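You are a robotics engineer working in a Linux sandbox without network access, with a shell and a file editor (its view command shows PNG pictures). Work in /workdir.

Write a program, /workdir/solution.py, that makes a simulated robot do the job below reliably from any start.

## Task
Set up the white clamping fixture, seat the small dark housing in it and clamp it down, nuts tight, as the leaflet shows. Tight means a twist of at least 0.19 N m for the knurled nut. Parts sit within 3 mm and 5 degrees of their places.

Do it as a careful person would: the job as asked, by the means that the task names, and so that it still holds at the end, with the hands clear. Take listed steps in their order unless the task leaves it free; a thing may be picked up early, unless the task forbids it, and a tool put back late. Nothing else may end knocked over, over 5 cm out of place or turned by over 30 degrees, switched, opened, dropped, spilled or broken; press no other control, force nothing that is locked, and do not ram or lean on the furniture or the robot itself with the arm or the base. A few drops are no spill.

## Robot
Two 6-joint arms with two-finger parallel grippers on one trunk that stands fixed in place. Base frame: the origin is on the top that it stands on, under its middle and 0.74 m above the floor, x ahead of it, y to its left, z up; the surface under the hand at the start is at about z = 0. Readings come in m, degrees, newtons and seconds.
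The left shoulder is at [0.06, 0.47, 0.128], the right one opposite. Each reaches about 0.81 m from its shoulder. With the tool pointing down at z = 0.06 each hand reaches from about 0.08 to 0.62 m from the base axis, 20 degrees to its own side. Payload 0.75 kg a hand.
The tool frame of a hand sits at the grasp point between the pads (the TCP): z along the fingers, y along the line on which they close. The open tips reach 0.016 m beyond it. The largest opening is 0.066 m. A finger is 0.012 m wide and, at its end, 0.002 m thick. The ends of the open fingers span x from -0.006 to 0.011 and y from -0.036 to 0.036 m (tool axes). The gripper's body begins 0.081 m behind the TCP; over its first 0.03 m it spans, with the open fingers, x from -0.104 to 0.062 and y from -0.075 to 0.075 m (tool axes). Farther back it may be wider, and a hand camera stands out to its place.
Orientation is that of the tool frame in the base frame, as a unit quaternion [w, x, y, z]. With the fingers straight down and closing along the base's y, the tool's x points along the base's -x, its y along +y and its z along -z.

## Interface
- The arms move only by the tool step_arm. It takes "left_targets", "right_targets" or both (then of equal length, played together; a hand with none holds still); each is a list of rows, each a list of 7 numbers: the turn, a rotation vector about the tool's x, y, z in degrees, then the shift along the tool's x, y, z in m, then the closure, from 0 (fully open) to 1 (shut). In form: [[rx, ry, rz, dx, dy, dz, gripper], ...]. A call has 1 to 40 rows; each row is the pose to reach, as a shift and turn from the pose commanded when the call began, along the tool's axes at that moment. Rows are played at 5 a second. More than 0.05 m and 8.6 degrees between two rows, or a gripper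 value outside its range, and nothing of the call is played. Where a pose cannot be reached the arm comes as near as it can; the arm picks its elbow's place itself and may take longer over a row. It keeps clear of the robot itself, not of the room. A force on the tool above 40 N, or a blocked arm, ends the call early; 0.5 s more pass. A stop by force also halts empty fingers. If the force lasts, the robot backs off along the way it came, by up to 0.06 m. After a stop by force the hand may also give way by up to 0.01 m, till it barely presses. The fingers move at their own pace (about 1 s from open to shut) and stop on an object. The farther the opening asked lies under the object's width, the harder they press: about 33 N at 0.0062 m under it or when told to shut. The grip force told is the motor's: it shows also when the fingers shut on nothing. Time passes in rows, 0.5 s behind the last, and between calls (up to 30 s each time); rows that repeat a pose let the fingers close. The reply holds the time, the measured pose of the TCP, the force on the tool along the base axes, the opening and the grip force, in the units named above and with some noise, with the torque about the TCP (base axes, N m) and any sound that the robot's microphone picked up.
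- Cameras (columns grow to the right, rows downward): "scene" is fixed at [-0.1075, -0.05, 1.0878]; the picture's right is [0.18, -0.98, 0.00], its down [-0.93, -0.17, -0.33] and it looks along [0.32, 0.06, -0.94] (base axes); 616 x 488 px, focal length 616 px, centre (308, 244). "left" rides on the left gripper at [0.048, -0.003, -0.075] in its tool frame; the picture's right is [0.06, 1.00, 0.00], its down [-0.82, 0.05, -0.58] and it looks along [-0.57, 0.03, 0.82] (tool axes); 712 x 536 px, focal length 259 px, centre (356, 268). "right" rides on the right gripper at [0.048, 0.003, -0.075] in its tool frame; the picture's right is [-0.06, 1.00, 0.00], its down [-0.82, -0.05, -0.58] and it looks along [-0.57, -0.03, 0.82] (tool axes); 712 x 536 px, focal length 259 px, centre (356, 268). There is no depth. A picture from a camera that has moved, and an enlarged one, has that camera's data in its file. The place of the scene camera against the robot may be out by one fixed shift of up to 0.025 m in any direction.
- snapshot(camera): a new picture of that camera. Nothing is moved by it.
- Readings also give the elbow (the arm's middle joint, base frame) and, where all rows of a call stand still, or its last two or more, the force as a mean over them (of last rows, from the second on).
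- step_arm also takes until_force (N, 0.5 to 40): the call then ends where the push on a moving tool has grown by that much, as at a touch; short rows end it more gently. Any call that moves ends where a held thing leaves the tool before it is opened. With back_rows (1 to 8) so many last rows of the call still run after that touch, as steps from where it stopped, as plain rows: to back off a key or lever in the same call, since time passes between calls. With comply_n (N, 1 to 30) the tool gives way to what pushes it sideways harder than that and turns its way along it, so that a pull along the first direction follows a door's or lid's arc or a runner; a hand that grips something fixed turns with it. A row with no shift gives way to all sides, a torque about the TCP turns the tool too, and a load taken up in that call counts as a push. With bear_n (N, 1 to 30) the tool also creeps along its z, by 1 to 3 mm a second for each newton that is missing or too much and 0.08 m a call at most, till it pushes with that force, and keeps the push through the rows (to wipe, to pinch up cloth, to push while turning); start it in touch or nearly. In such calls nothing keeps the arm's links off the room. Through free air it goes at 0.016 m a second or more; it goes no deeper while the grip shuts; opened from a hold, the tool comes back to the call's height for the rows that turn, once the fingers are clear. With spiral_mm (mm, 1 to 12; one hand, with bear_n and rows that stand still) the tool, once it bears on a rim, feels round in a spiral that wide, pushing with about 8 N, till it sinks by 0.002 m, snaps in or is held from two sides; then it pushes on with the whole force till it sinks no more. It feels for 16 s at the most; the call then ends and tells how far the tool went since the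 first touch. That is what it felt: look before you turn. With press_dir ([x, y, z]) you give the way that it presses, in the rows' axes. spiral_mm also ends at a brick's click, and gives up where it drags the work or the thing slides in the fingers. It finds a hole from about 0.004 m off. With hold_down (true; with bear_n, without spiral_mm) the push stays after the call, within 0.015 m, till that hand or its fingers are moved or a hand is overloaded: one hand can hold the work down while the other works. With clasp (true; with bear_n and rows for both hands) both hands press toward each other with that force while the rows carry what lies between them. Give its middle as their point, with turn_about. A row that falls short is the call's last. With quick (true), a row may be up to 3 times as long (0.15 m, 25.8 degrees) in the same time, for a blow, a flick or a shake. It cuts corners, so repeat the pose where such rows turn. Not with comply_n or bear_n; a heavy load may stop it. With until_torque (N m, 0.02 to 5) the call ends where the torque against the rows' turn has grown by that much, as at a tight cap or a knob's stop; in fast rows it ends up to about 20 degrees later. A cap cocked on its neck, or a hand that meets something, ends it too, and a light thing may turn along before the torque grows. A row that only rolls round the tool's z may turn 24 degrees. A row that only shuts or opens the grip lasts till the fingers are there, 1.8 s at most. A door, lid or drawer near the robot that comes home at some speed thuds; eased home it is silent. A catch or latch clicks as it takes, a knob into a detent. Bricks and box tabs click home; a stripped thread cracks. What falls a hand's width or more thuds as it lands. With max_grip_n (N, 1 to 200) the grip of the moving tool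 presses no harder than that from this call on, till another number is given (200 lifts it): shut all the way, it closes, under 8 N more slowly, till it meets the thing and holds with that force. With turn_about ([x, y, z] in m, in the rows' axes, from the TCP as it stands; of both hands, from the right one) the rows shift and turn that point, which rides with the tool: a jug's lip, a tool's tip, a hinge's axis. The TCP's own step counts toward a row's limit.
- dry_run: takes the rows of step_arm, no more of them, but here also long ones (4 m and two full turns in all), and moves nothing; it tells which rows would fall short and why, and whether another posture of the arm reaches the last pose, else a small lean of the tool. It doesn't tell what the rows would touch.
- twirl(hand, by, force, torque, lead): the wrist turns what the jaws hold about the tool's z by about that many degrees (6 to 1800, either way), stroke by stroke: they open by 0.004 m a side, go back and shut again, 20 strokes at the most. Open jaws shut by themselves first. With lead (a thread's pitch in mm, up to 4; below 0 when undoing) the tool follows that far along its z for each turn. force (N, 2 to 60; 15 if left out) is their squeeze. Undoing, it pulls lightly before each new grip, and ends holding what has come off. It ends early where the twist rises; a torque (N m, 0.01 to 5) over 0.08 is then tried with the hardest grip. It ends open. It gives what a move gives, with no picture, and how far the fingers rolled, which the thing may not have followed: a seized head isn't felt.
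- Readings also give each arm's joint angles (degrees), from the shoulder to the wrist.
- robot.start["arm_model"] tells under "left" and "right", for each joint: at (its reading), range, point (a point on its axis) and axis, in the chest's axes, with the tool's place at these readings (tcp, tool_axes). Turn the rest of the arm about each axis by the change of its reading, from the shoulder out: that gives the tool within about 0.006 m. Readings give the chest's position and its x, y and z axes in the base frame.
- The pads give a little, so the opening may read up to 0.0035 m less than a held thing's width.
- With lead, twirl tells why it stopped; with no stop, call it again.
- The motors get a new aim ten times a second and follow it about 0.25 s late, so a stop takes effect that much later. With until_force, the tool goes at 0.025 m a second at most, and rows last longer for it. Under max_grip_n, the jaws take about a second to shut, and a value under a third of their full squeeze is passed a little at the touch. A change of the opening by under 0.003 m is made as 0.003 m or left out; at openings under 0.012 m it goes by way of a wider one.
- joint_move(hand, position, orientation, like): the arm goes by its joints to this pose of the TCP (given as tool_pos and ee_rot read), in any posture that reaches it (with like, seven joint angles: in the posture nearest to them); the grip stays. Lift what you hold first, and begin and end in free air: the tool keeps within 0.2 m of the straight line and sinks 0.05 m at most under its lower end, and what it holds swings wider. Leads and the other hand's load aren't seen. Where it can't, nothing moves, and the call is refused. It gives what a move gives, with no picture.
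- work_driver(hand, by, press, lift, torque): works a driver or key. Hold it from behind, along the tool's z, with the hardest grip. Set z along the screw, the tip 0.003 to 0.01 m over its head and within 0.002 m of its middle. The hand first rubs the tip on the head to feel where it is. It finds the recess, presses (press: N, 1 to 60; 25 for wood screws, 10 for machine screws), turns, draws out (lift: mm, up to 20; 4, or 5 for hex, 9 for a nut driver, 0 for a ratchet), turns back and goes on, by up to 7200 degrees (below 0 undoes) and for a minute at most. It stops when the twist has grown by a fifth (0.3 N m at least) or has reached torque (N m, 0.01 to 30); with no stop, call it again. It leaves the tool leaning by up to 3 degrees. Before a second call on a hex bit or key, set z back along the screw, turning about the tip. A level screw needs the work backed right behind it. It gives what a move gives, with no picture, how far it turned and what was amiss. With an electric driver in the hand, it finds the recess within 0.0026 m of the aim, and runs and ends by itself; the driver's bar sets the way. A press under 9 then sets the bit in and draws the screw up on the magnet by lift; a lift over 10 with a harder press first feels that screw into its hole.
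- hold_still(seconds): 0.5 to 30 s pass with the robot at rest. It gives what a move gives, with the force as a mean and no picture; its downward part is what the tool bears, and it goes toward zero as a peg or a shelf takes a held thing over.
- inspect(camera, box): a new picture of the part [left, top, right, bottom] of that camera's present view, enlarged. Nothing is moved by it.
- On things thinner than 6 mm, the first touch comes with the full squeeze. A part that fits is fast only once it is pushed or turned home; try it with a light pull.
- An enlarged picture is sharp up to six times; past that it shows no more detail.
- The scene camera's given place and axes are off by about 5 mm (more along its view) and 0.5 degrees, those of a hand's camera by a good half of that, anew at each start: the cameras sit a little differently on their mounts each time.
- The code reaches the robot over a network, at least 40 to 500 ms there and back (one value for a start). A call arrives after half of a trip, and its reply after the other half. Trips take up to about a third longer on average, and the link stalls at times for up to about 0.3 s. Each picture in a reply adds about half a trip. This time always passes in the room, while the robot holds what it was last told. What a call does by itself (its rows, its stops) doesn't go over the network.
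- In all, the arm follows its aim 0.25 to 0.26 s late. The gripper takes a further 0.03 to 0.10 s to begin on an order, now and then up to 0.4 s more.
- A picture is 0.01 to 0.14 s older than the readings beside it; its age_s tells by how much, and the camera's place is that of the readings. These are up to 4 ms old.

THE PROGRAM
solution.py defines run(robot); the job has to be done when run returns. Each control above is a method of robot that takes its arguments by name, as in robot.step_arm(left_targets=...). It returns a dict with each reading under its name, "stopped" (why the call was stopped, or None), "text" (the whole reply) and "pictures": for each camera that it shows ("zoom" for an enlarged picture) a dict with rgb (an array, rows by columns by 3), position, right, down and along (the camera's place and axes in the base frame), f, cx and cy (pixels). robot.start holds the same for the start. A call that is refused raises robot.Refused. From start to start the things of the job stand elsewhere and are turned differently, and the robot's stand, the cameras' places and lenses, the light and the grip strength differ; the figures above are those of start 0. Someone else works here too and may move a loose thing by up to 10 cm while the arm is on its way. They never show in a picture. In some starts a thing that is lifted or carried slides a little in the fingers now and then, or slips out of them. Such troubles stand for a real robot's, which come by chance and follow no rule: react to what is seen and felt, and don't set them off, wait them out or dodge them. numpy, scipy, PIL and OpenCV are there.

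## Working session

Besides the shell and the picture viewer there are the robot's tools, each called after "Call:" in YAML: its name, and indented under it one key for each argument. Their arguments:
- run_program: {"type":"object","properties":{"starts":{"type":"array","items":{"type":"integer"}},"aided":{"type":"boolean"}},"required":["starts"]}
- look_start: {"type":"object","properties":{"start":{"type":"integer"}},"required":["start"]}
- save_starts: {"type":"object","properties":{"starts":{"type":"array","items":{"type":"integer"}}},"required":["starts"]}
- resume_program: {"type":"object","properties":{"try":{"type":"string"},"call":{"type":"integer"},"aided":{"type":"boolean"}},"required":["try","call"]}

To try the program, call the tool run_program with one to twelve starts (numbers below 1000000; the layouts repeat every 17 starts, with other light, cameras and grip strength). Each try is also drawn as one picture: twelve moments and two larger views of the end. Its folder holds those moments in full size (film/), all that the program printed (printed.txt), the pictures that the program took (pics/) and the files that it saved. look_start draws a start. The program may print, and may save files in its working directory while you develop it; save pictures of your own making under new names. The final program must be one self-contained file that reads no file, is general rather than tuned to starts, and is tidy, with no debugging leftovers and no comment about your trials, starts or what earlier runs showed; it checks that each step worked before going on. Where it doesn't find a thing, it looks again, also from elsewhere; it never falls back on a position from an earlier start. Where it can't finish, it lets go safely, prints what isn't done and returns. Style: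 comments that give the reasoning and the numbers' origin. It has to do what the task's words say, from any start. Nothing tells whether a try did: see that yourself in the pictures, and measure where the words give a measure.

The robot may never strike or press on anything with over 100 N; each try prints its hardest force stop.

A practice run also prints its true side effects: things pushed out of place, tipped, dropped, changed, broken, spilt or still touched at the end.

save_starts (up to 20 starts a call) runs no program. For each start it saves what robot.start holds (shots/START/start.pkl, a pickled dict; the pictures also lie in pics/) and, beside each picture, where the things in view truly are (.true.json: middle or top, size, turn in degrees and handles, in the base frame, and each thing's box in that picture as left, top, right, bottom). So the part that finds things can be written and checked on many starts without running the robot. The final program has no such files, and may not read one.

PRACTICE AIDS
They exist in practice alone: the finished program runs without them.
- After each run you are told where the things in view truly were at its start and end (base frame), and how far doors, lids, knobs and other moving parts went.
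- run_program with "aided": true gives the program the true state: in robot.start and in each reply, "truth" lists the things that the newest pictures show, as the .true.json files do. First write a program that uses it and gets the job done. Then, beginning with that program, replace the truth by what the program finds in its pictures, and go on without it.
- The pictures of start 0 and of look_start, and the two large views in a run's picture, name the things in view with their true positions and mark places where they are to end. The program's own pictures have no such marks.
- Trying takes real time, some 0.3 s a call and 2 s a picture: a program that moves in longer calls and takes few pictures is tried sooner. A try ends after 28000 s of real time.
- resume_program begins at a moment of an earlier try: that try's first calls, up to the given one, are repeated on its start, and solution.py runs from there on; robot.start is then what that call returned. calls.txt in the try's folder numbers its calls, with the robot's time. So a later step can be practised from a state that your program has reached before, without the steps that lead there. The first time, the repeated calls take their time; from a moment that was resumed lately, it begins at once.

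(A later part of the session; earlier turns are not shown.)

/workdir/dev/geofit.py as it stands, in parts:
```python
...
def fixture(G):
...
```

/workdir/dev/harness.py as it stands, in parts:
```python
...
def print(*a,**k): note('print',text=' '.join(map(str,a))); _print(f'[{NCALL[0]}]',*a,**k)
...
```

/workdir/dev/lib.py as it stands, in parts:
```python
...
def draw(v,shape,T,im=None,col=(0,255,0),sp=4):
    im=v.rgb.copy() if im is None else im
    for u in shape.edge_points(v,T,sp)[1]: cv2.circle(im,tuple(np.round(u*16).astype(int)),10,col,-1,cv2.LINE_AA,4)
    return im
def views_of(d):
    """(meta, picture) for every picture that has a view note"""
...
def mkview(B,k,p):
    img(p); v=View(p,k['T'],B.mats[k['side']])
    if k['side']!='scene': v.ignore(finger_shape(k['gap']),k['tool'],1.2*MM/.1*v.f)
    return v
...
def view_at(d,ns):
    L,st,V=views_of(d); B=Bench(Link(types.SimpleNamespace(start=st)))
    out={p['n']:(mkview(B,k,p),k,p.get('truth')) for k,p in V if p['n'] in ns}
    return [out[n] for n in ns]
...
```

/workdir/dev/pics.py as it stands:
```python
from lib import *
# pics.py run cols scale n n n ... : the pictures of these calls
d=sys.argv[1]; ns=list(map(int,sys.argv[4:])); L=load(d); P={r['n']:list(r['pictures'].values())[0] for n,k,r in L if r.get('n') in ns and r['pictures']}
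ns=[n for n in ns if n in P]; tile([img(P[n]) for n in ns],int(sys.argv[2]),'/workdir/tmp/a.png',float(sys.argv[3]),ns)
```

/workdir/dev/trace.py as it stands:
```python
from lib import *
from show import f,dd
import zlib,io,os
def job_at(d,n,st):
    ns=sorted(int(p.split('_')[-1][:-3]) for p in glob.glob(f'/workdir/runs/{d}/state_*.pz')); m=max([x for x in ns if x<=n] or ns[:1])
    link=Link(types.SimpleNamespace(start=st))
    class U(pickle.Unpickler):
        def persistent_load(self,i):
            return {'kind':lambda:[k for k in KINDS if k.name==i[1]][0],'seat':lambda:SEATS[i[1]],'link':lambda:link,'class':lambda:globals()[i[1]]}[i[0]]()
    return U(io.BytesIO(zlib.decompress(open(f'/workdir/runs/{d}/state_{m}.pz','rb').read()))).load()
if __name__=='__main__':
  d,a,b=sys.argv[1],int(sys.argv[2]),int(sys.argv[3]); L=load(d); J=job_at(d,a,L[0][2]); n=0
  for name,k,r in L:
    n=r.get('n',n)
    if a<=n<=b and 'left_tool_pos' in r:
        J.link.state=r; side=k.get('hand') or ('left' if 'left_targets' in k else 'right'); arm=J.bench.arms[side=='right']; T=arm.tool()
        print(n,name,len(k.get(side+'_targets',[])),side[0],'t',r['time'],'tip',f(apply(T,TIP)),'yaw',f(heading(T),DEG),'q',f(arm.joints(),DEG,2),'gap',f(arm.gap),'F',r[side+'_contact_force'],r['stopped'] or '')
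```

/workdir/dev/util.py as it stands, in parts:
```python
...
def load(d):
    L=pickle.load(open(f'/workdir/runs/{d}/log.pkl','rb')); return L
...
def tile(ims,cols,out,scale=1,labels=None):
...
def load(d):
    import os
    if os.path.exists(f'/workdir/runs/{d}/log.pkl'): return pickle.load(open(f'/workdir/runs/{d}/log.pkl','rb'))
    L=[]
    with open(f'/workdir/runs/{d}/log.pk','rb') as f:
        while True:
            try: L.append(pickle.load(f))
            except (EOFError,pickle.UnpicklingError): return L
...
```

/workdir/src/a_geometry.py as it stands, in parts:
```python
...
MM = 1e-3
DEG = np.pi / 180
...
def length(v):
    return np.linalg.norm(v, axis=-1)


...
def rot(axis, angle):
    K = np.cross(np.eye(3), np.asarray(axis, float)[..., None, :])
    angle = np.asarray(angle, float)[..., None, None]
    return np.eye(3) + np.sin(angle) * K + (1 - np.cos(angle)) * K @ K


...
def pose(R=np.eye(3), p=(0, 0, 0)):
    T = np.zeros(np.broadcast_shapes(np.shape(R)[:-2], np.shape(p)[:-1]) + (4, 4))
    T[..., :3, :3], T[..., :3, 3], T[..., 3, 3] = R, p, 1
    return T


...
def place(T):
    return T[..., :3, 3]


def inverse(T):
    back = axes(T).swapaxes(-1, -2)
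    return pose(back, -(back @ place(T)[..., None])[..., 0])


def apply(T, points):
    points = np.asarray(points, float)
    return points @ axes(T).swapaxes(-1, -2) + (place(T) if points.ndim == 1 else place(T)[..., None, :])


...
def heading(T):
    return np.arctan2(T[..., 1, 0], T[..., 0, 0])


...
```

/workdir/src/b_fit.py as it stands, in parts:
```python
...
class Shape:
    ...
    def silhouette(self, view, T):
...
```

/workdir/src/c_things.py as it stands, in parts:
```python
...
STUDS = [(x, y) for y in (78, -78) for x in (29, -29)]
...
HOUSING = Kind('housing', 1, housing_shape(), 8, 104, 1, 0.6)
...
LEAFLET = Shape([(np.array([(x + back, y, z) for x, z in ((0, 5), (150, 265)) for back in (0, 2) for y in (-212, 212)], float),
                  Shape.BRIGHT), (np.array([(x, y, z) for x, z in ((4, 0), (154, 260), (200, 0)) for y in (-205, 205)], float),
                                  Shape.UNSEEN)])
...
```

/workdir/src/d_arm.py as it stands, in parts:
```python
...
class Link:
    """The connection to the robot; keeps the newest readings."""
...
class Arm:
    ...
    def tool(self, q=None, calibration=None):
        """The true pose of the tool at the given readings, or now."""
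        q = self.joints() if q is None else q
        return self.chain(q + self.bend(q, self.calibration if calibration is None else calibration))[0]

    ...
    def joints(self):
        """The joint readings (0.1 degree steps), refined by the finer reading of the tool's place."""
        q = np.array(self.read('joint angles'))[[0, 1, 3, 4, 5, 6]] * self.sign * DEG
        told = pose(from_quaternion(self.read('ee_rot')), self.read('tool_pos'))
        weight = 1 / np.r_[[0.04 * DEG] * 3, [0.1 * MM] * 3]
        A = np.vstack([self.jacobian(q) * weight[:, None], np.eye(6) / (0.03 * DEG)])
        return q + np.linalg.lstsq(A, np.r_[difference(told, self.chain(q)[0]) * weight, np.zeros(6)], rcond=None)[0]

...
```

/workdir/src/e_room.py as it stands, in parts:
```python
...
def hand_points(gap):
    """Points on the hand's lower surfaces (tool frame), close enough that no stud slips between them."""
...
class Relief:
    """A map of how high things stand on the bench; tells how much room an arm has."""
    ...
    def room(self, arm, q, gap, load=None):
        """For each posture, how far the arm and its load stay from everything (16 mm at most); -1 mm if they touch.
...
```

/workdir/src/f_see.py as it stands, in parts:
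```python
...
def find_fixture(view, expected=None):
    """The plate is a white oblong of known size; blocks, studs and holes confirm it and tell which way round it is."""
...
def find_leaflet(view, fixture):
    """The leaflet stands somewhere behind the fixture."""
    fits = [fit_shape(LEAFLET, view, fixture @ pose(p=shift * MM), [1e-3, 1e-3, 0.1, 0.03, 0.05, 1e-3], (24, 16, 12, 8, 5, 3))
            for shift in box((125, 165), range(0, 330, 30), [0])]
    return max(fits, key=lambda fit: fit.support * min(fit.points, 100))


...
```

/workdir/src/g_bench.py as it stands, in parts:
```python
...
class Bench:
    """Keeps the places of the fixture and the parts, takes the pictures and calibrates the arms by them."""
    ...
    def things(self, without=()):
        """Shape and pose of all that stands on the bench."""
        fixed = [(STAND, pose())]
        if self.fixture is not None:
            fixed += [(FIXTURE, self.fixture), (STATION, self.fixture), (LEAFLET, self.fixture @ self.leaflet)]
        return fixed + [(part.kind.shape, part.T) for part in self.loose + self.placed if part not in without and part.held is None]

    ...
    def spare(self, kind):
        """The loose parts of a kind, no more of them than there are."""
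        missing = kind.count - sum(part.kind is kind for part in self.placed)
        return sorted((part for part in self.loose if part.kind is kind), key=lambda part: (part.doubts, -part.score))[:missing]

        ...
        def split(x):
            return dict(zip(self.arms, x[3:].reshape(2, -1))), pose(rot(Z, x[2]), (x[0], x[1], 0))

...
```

View /workdir/tmp/a.png

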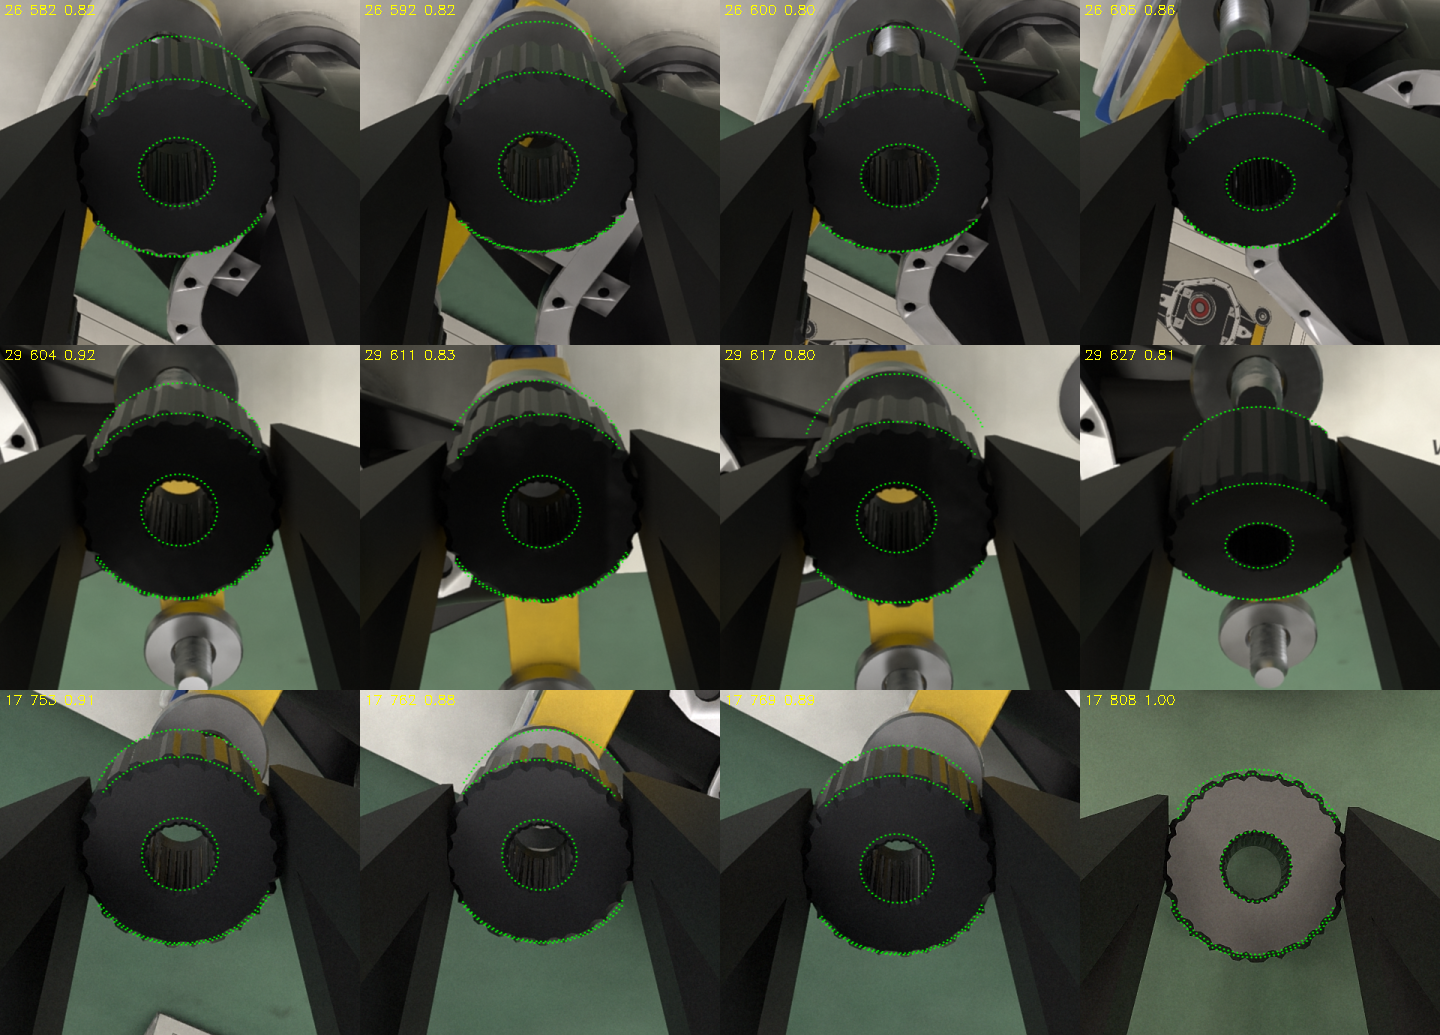

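```bash
cd /workdir/dev; python trace.py 023_start32 552 560 | cut -c1-170; cat > t56.py <<'EOF'
from trace import *
ims=[]
for s in (17,18,19,20,21,22,23,26,29,31,32,33):
    d=f'023_start{s}'; L=load(d); J=job_at(d,100,L[0][2]); B=J.bench
    print(s,(place(B.leaflet)/MM).round(),round(heading(B.leaflet)/DEG),end=' | ')
    if s==17:
        for n in (657,659,661,664):
            (v,k,tr),=view_at(d,[n]); im=draw(v,LEAFLET,B.fixture@B.leaflet); im[LEAFLET.silhouette(v,B.fixture@B.leaflet)>0,0]//=2; ims.append(im)
tile(ims,2,'../tmp/a.png',.7)
EOF
python t56.py; python show.py 023_start17 641 665 found; cat ../src/e_room.py | head -70
```

```text
552 step_arm 3 l t 962.2 tip (394.3,20.6,200.9) yaw (126.3) q (-54.00,43.37,25.79,0.89,99.81,2.89) gap (39.0) F [-2.5, 4.8, -1.3] 
553 step_arm 3 l t 963.4 tip (395.6,19.1,198.4) yaw (126.7) q (-54.02,43.59,25.89,1.00,99.29,2.48) gap (39.0) F [-0.3, 1.4, -0.7] 
554 step_arm 3 l t 964.6 tip (394.2,19.0,197.6) yaw (126.7) q (-54.03,43.64,25.92,0.69,99.51,2.49) gap (39.0) F [2.5, -2.0, 0.3] 
555 step_arm 9 l t 966.9 tip (394.5,19.4,163.6) yaw (126.6) q (-54.13,44.90,30.10,1.10,97.50,2.52) gap (39.0) F [-2.0, 2.7, -1.3] 
556 step_arm 10 l t 970.4 tip (398.3,11.9,162.4) yaw (-71.0) q (-54.14,45.16,29.99,1.02,97.22,-159.93) gap (22.7) F [0.4, -0.9, 0.5] 
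557 step_arm 14 l t 973.8 tip (400.2,15.2,168.1) yaw (-29.8) q (-54.05,45.20,28.81,1.08,98.33,159.11) gap (22.4) F [-2.0, 0.9, -0.1] 
558 step_arm 17 l t 978.8 tip (398.4,12.2,158.3) yaw (-71.1) q (-54.15,45.20,30.71,1.12,96.82,-159.81) gap (20.8) F [4.3, -5.8, 2.4] 
559 step_arm 14 l t 984.5 tip (401.7,12.8,157.2) yaw (-29.8) q (-54.01,45.76,29.88,0.90,97.00,159.10) gap (20.2) F [6.0, -7.7, -0.3] 
560 step_arm 17 l t 989.5 tip (398.1,11.7,158.5) yaw (-71.2) q (-54.24,45.60,29.91,1.21,97.32,-159.86) gap (20.5) F [3.8, -5.0, 0.2] 
17 [120. 120.   0.] 0 | 18 [147. 151.  -1.] -4 | 19 [120.  73.  -0.] 0 | 20 [127.  74.  -0.] -1 | 21 [151. 100.  -1.] -2 | 22 [163. 122.  -1.] 0 | 23 [163. 122.  -1.] 0 | 26 [131. 117.  -0.] -2 | 29 [123.  78.  -0.] 0 | 31 [163. 123.  -1.] 0 | 32 [158. 115.  -1.] -1 | 33 [149. 134.  -0.] -2 | 643 found knurled nut (397,-60,23) tilt 3 sup 0.35 match 0.41
644 found knurled nut (391,-57,20) tilt 0 sup 0.38 match 0.43
644 found knurled nut (295,-56,19) tilt 0 sup 0.43 match 0.42
648 found knurled nut (81,26,0) tilt 0 sup 0.78 match 0.49
648 found knurled nut (238,-71,19) tilt 0 sup 0.37 match 0.48
648 found knurled nut (348,-387,20) tilt 0 sup 0.51 match 0.42
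649 found knurled nut (82,27,0) tilt 0 sup 0.78 match 0.51
649 found knurled nut (237,-71,19) tilt 0 sup 0.53 match 0.51
650 found knurled nut (237,-71,19) tilt 0 sup 0.47 match 0.52
650 found knurled nut (82,27,0) tilt 0 sup 0.72 match 0.47
650 found knurled nut (552,264,0) tilt 0 sup 0.50 match 0.32
651 found knurled nut (82,27,0) tilt 0 sup 0.64 match 0.50
652 found knurled nut (238,-71,19) tilt 0 sup 0.57 match 0.61
652 found knurled nut (347,-388,19) tilt 0 sup 0.46 match 0.42
653 found knurled nut (237,-71,19) tilt 0 sup 0.47 match 0.50
653 found knurled nut (347,-388,19) tilt 0 sup 0.51 match 0.43
653 found knurled nut (552,264,0) tilt 0 sup 0.50 match 0.38
654 found knurled nut (82,27,0) tilt 0 sup 0.72 match 0.49
654 found knurled nut (237,-71,19) tilt 0 sup 0.45 match 0.49
654 found knurled nut (552,264,0) tilt 0 sup 0.48 match 0.39
655 found knurled nut (552,264,0) tilt 0 sup 0.57 match 0.33
657 found knurled nut (376,-55,23) tilt 0 sup 0.35 match 0.39
659 found knurled nut (378,-56,19) tilt 0 sup 0.38 match 0.40
661 found knurled nut (378,-57,19) tilt 0 sup 0.36 match 0.37
664 found knurled nut (615,246,0) tilt 0 sup 0.62 match 0.48
664 found knurled nut (270,-35,19) tilt 0 sup 0.39 match 0.40
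664 found knurled nut (403,98,22) tilt 0 sup 0.35 match 0.33


# ---------------------------------------------------------------- room to move

def hand_points(gap):
    """Points on the hand's lower surfaces (tool frame), close enough that no stud slips between them."""
    def face(xs, ys, z, spacing=7):
        return box(*[np.linspace(a, b, 2 + int((b - a) / spacing)) for a, b in (xs, ys)], [z])

    body = [face((-20, 33), (-76, 76), -73), face((-20, 33), (-76, 76), -102, 30),  # the fingers' rail
            face((33, 63), (-8, 8), -75), face((63, 63), (-8, 8), -96),  # the hand camera
            face((-110, -27), (-24, 24), -103), face((-110, -110), (-24, 24), -143, 16),  # the box on the other side
            ring(36, -140, n=8), ring(40, -200, n=8)]  # the wrist
    finger = [face((-1.5 - 0.24 * up, 8.5 + 0.24 * up), (0, 1.5 + 0.29 * up), 16 - up, 9) for up in (0, 5, 12, 22, 35, 50)]
    finger = np.vstack(finger + [face((-20, 28.5), (3, 28), -46, 9)]) + (0, gap / MM / 2, 0)
    return np.vstack(body + [finger, finger * (1, -1, 1)]) * MM


class Relief:
    """A map of how high things stand on the bench; tells how much room an arm has."""
    CELL = 2 * MM
    CORNER = np.array([-0.2, -0.8])
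    SIZE = (500, 800)
    MARGINS = np.array([0, 2, 4, 6, 10, 16]) * MM

    def __init__(self, things):
        top = np.zeros(self.SIZE, np.float32)
        for shape, T in things:
            for (corners, _), faces in zip(shape.solids, shape.faces):
                corners, planes = apply(T, corners), faces @ inverse(T)
                cells = self.cells(corners)
                first, last = cells.min(0), cells.max(0) + 1
                inside = np.zeros(last - first, np.uint8)
                cv2.fillConvexPoly(inside, cv2.convexHull((cells - first)[:, ::-1].astype(np.int32)), 1)
                under = np.argwhere(inside) + first
                roofs = planes[planes[:, 2] > 0.1]
                heights = (-((self.CORNER + under * self.CELL) @ roofs[:, :2].T + roofs[:, 3]) / roofs[:, 2]).min(1)
                np.maximum.at(top, tuple(under.T), np.minimum(heights, corners[:, 2].max()))
        self.maps = [cv2.dilate(top, cv2.getStructuringElement(cv2.MORPH_ELLIPSE, (1 + 2 * round(margin / self.CELL),) * 2))
                     for margin in self.MARGINS]

    @classmethod
    def cells(cls, points):
        return np.clip(np.rint((points[..., :2] - cls.CORNER) / cls.CELL).astype(int), 0, np.array(cls.SIZE) - 1)

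    def height(self, point):
        return float(self.maps[0][tuple(self.cells(point))])

    def room(self, arm, q, gap, load=None):
        """For each posture, how far the arm and its load stay from everything (16 mm at most); -1 mm if they touch.

        The fingertips need room only to their sides: they are meant to come down to what a part lies on.
        """
        T, (shoulder, _, elbow, wrist, *_), _ = arm.chain(q + arm.bend(q, arm.calibration))
        own = hand_points(gap)
        upright = np.clip((0.01 - own[:, 2]) / 0.03, 0, 1)
        # Upper arm and forearm are some 60 mm thick; their undersides are what could touch.
        share = np.linspace(0, 1, 16)[:, None]
        links = np.concatenate([(shoulder + share * (elbow - shoulder)[:, None])[:, 8:],
                                elbow[:, None] + share * (wrist - elbow)[:, None]], 1)
        across = 0.022 * unit(np.cross(Z, wrist - shoulder))[:, None]
        points = [apply(T, own)] + [links + k * across - 0.035 * Z for k in (-1, 0, 1)]
        points = np.concatenate(points + ([apply(T, load)] if load is not None else []), 1)
        upright = np.r_[upright, np.ones(points.shape[1] - len(own))]
        rows, columns = np.moveaxis(self.cells(points), -1, 0)
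        cells, heights = rows * self.SIZE[1] + columns, points[..., 2] + (1 - upright) * 1.5 * MM
        room, clear = np.full(len(q), -MM), np.flatnonzero(~arm.guarded(q, own[::3]))
        for margin, top in zip(self.MARGINS, self.maps):
            clear = clear[(heights[clear] - margin * upright >= top.take(cells[clear])).all(1)]
            room[clear] = margin
```

View /workdir/tmp/a.png

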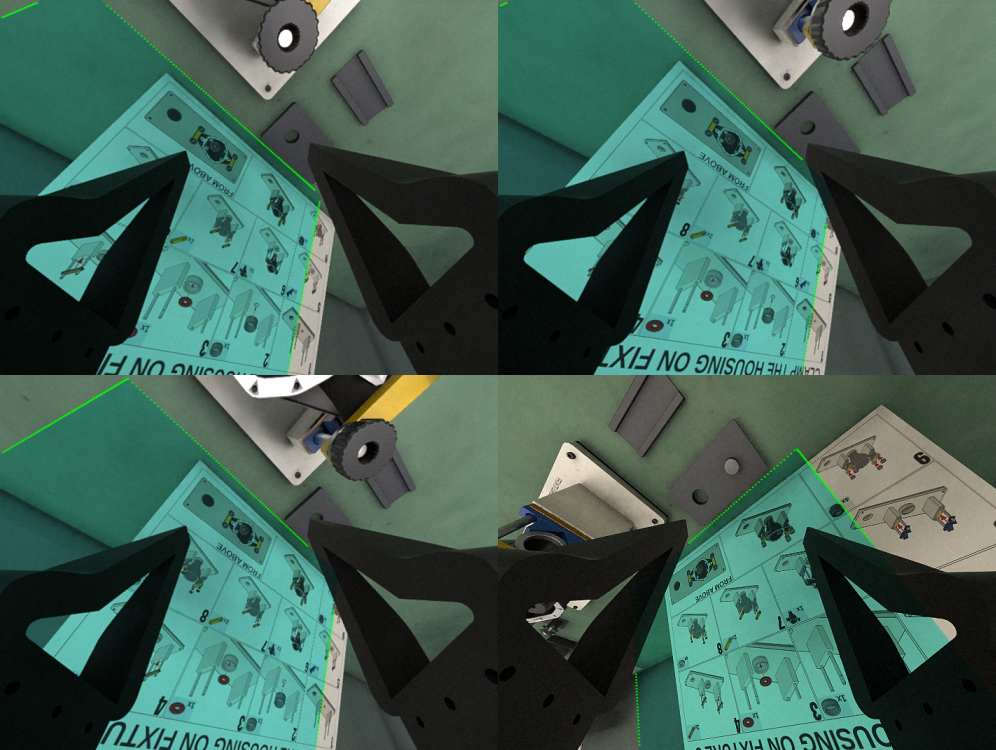

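```bash
cd /workdir/dev; ls ../shots | tr '\n' ' '; cat > t57.py <<'EOF'
from lib import *
ims=[];labs=[]
for d in sorted(glob.glob('/workdir/runs/023_*'))+sorted(glob.glob('/workdir/runs/021_*')):
    d=d.split('/')[-1]; L,st,V=views_of(d); B=Bench(Link(types.SimpleNamespace(start=st)))
    k,p=[x for x in V if x[0]['side']=='scene'][0]; v=mkview(B,k,p); fit=find_fixture(v)
    F=pose(rot(Z,heading(fit.T)),place(fit.T)*(1,1,0)); v.T=F@inverse(fit.T)@v.T
    f=find_leaflet(v,F); s=int(d[9:]); print(s%17,d,'%.2f'%f.support,f.points,(place(inverse(F)@f.T)/MM).round()[:2],round(heading(f.T)/DEG))
    if f.support<.72 : ims.append(draw(v,LEAFLET,f.T)); labs.append(d)
tile(ims[:6],3,'../tmp/a.png',.7,labs)
EOF
python t57.py | sort -n
```

```text
0 1 10 11 12 13 14 15 16 2 3 4 5 6 7 8 9 0 021_start0 0.76 122 [140. 219.] -2
0 023_start17 0.55 163 [139. 211.] -1
1 023_start18 0.90 184 [147. 151.] -4
2 021_start2 1.00 122 [121.  75.] 0
2 023_start19 0.91 153 [120.  73.] 0
3 023_start20 0.87 191 [127.  74.] -1
4 021_start4 0.87 125 [151. 102.] -2
4 023_start21 1.00 169 [151. 100.] -2
5 023_start22 1.00 147 [163. 122.] 0
6 023_start23 1.00 166 [163. 122.] 0
7 021_start7 0.99 166 [163. 123.] -1
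8 021_start8 0.82 169 [162. 122.] 0
9 023_start26 0.81 125 [131. 117.] -1
10 021_start10 1.00 96 [163. 122.] 0
11 021_start11 0.94 174 [140. 149.] 6
12 023_start29 0.93 173 [123.  78.] 0
13 021_start13 0.81 113 [143. 137.] 0
14 023_start31 0.90 147 [163. 123.] 0
15 023_start32 0.90 131 [158. 115.] -1
16 023_start33 0.82 121 [149. 134.] -1
```

View /workdir/tmp/a.png

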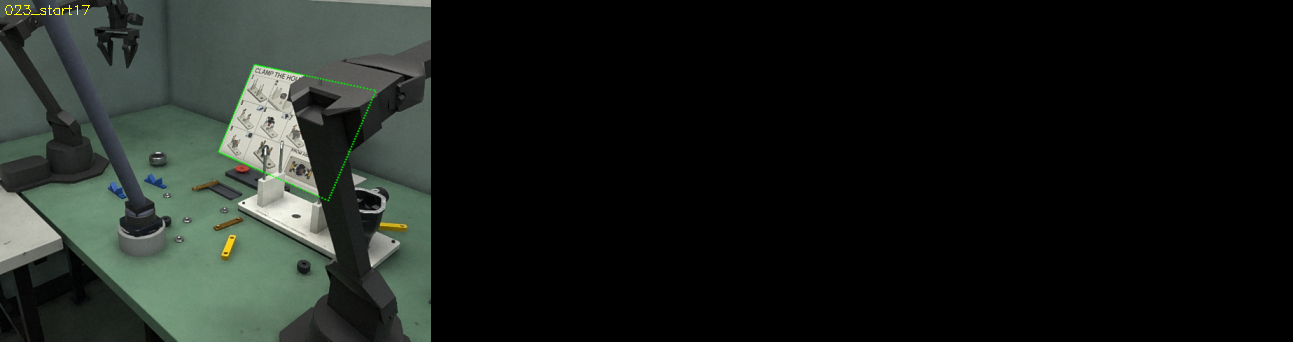

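```bash
cd /workdir/dev; cat > t58.py <<'EOF'
from trace import *
d=sys.argv[1]; L=load(d)
for n in map(int,sys.argv[3:]):
    J=job_at(d,n,L[0][2]); print(n,[(p.kind.name[-3:],*(place(p.T)/MM).round().astype(int).tolist(),round(float(p.score),2),p.doubts) for p in J.bench.loose if sys.argv[2] in p.kind.name])
EOF
python t58.py 023_start17 nut 60 560 600 642 800;  python show.py 023_start17 560 606 pick print; python show.py 023_start18 36 75 pick print found | grep -i -E "cup|print" | cut -c1-120;  python trace.py 023_start29 55 59 | cut -c1-180; python show.py 023_start29 40 66 pick grip print| cut -c1-150
```

```text
60 [('nut', 178, -292, 0, 0.62, 0), ('nut', 81, 25, 0, 0.75, 0), ('nut', 387, -50, 19, 0.33, 0), ('nut', 409, -61, 0, 0.69, 0)]
560 [('nut', 178, -292, 0, 0.62, 0), ('nut', 80, 24, 0, 0.75, 0), ('nut', 387, -50, 19, 0.33, 0), ('nut', 409, -61, 0, 0.69, 0)]
600 [('nut', 80, 24, 0, 0.75, 0), ('nut', 387, -50, 19, 0.33, 0), ('nut', 409, -61, 0, 0.69, 0)]
642 [('nut', 80, 24, 0, 0.75, 0), ('nut', 409, -61, 0, 0.69, 0)]
800 [('nut', 257, -38, 20, 0.17, np.int64(1)), ('nut', 81, 26, 0, 0.76, np.int64(0))]
598 pick knurled nut moved (0.7,0.4,-4.0)(21.1,-11.5,-16.4) at (408,-62,3) slant 3
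600 pick knurled nut moved (-0.8,0.3,1.1)(0.5,0.4,-2.9) at (409,-61,0) slant 1
36 found locating cup (326,66,12) tilt 0 sup 0.41 match 0.36
38 found locating cup (229,-339,20) tilt 0 sup 0.44 match 0.42
38 found locating cup (241,-293,19) tilt 0 sup 0.45 match 0.36
38 found locating cup (325,67,12) tilt 0 sup 0.34 match 0.35
39 found locating cup (238,-294,19) tilt 0 sup 0.41 match 0.39
39 found locating cup (238,-346,20) tilt 0 sup 0.37 match 0.37
39 found locating cup (325,67,12) tilt 0 sup 0.39 match 0.35
40 found locating cup (327,66,12) tilt 0 sup 0.40 match 0.33
41 found locating cup (325,66,12) tilt 0 sup 0.36 match 0.33
56 print Trying again: no way to bring a locating cup to its place.
60 found locating cup (325,66,12) tilt 0 sup 0.43 match 0.33
61 found locating cup (324,67,12) tilt 0 sup 0.51 match 0.35
62 found locating cup (325,66,12) tilt 0 sup 0.45 match 0.36
64 found locating cup (325,67,12) tilt 0 sup 0.41 match 0.35
65 found locating cup (325,67,12) tilt 0 sup 0.39 match 0.35
66 found locating cup (327,66,12) tilt 0 sup 0.35 match 0.33
67 found locating cup (325,66,12) tilt 0 sup 0.37 match 0.32
69 found locating cup (115,148,0) tilt 0 sup 1.00 match 0.96
69 found locating cup (335,95,12) tilt 0 sup 0.33 match 0.37
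72 print Trying again: the locating cup is not where it was seen.
57 step_arm 7 l t 129.3 tip (370.0,-79.4,84.4) yaw (-31.8) q (-63.22,43.80,50.60,11.50,67.90,144.90) gap (53.4) F [1.0, -1.9, 22.9] 
58 step_arm 10 l t 131.3 tip (370.3,-80.3,84.5) yaw (-32.4) q (-63.39,43.62,51.09,12.08,67.20,144.96) gap (53.4) F [1.0, -4.8, 2.3] stopped in row 7 (left hand): the force on the t
59 step_arm 6 l t 133.2 tip (369.8,-80.4,127.5) yaw (-32.0) q (-63.38,42.17,45.82,11.42,72.64,146.30) gap (53.4) F [0.7, -0.1, -2.2] 
43 pick locating cup moved (-0.0,0.0,1.9)(2.9,-0.6,0.6) at (463,294,1) slant 18
49 grip locating cup off (0.1,1.3,-0.4)(0.7,0.6,-1.6) gap 53.4 F 26.6 [-2.4, 0.3, 0.0]
58 print Trying again: the left arm stopped: stopped in row 7 (left hand): the force on the tool passed its limit at 41 N (the readings are from after
```

```bash
cd /workdir/dev; sed -n 70,102p ../src/e_room.py; python trace.py 023_start29 52 57 | cut -c1-180; python show.py 023_start29 50 58 plan load aim lag | cut -c1-150; python - <<'EOF'
from trace import *
d='023_start29'; L=load(d); J=job_at(d,45,L[0][2]); B=J.bench
for name,k,r in L:
    if r.get('n') in (53,57): 
        J.link.state=r; a=B.arms[0]; R=Relief(B.things()); print(r['n'],R.room(a,a.joints()[None],.053), B.fixture[:2,3])
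        P=apply(a.tool(),hand_points(.053)); S=apply(B.fixture,np.c_[STUDS,[173]*4]*MM); D=length(P[:,None]-S); i,j=np.unravel_index(D.argmin(),D.shape); print(D.min(),hand_points(.053)[i],STUDS[j],(P[i]-S[j]))
EOF
```

```text
            room[clear] = margin
        return room

    def route(self, arm, end):
        """A joint path to these readings: straight up, across and straight down, no higher than it has to be."""
        start = arm.joints()
        A, B = arm.tool(start), arm.tool(end)
        load = None if arm.part is None else apply(arm.part.held, arm.part.kind.shape.skin)
        gap = max(arm.gap, (1 - arm.closure) * arm.OPENING)
        wanted = self.room(arm, np.array([start, end]), gap, load)
        best, lowest = None, min(A[2, 3], B[2, 3])
        if apart(A, B) > 0.1:
            lowest = max(lowest, 0.085)  # over any small part that the pictures have missed
        for pull, rise in itertools.product((1, 0.8, 0.6), np.arange(0, 0.36, 0.03)):
            level = lowest + rise
            up, down = (np.vstack([q, arm.straight(raised(T, level - T[2, 3]), T)]) if level > T[2, 3] else q[None]
                        for q, T in ((start, A), (end, B)))
            middle = arm.tool((up[-1] + down[-1]) / 2)
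            middle = arm.within(arm.solve(shifted(middle, (pull - 1) * (place(middle) - arm.shoulder) * (1, 1, 0))))
            across = np.vstack([arm.swing(up[-1], middle), arm.swing(middle, down[-1])])
            path = np.vstack([up, across, down[::-1]])
            # Near its two ends the path can't have more room than the ends themselves have.
            tips = place(arm.tool(path))
            need = np.minimum(self.MARGINS[-1], np.minimum(*[room + 0.25 * np.maximum(length((tips - place(T))[:, :2]) - 0.01, 0)
                                                           for room, T in zip(wanted, (A, B))]))
            lack = (need - self.room(arm, path, gap, load)).max()
            if best is None or lack < best[0]:
                best = lack, path, self.room(arm, path, gap, load).min()
            if lack <= 3 * MM:
                break
        if best[2] < min(wanted.min(), 2 * MM):
            raise Trouble('no free way for the arm')
        return best[1]
53 step_arm 40 l t 124.1 tip (361.6,-73.9,185.1) yaw (-30.3) q (-63.32,48.46,21.78,9.18,92.80,148.60) gap (53.4) F [0.0, -1.7, -0.6] 
54 step_arm 8 l t 126.4 tip (369.8,-79.6,84.4) yaw (-31.4) q (-63.14,43.91,50.32,11.11,68.14,144.78) gap (53.4) F [1.0, -2.7, 18.7] 
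57 step_arm 7 l t 129.3 tip (370.0,-79.4,84.4) yaw (-31.8) q (-63.22,43.80,50.60,11.50,67.90,144.90) gap (53.4) F [1.0, -1.9, 22.9] 
51 lag left missed (0.01,-0.33,0.09,-0.02,0.20,-0.27)
52 load locating cup change (0.6,-0.9,0.3)(0.0,-0.3,-0.6) sup 0.96 gap 53.4
52 plan locating cup left cost 2.2 relay 3.4 slant 20
54 lag left missed (-0.06,1.00,1.00,-0.97,-0.33,-1.00)
55 load locating cup change (-0.7,-0.1,-0.4)(-0.1,0.4,0.0) sup 0.92 gap 53.4
56 aim locating cup local (-0.1,-0.1,0.1)(0.1,0.3,-0.2) sup 0.87 n 597
57 lag left missed (-0.14,1.00,1.00,-0.72,-0.16,-0.45)
53 [0.016] [ 0.37  -0.066]
0.04735675237881389 [0.009 0.028 0.016] (-29, -78) [0.011 0.044 0.015]
57 [0.006] [ 0.37  -0.066]
0.01407547276841235 [-0.02  -0.051 -0.102] (-29, 78) [-0.003 -0.01   0.009]
```

```bash
cd /workdir/dev; python - <<'EOF'
from trace import *
d='023_start29'; L=load(d); J=job_at(d,45,L[0][2]); B=J.bench
for name,k,r in L:
    if r.get('n') in (54,57,58): 
        J.link.state=r; a=B.arms[0]
        for z in (173,160,140,89): print(r['n'],z,(apply(inverse(a.tool())@B.fixture,np.c_[STUDS,[z]*4]*MM)/MM).round().tolist())
        print(r['left_moment'],r['left_contact_force'], 'housing',[ (apply(inverse(a.tool()),apply(p.T,.12*Z))/MM).round() for p in B.spare(HOUSING)])
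EOF
python pics.py 023_start29 2 .7 55 56; ls ../runs/023_start29/film | head -20
```

```text
54 173 [[19.0, -91.0, -76.0], [-26.0, -61.0, -95.0], [92.0, 42.0, -41.0], [46.0, 72.0, -60.0]]
54 160 [[14.0, -92.0, -64.0], [-32.0, -62.0, -83.0], [87.0, 42.0, -29.0], [41.0, 72.0, -48.0]]
54 140 [[6.0, -92.0, -46.0], [-40.0, -62.0, -65.0], [79.0, 41.0, -11.0], [33.0, 71.0, -30.0]]
54 89 [[-14.0, -93.0, 1.0], [-60.0, -63.0, -18.0], [59.0, 40.0, 36.0], [13.0, 70.0, 17.0]]
[2.09, 0.55, -0.17] [1.0, -2.7, 18.7] housing [array([ 82., 133.,   4.])]
57 173 [[19.0, -91.0, -76.0], [-27.0, -61.0, -95.0], [93.0, 42.0, -41.0], [47.0, 72.0, -60.0]]
57 160 [[14.0, -92.0, -64.0], [-32.0, -61.0, -83.0], [87.0, 41.0, -29.0], [42.0, 72.0, -48.0]]
57 140 [[6.0, -92.0, -46.0], [-40.0, -62.0, -65.0], [79.0, 41.0, -11.0], [34.0, 71.0, -30.0]]
57 89 [[-15.0, -93.0, 1.0], [-60.0, -63.0, -18.0], [59.0, 40.0, 36.0], [13.0, 70.0, 17.0]]
[2.37, 0.71, -0.24] [1.0, -1.9, 22.9] housing [array([ 83., 132.,   4.])]
58 173 [[18.0, -92.0, -76.0], [-27.0, -62.0, -96.0], [93.0, 40.0, -40.0], [48.0, 71.0, -60.0]]
58 160 [[13.0, -93.0, -64.0], [-32.0, -62.0, -84.0], [88.0, 40.0, -28.0], [43.0, 71.0, -48.0]]
58 140 [[5.0, -93.0, -46.0], [-40.0, -62.0, -66.0], [79.0, 40.0, -10.0], [34.0, 70.0, -30.0]]
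58 89 [[-16.0, -93.0, 1.0], [-61.0, -63.0, -19.0], [58.0, 39.0, 36.0], [13.0, 70.0, 16.0]]
[0.63, 0.14, 0.08] [1.0, -4.8, 2.3] housing [array([ 83., 131.,   5.])]
00_0s.png
01_55s.png
02_114s.png
03_213s.png
04_340s.png
05_533s.png
06_775s.png
07_960s.png
08_1188s.png
09_1545s.png
10_1904s.png
11_2250s.png
```

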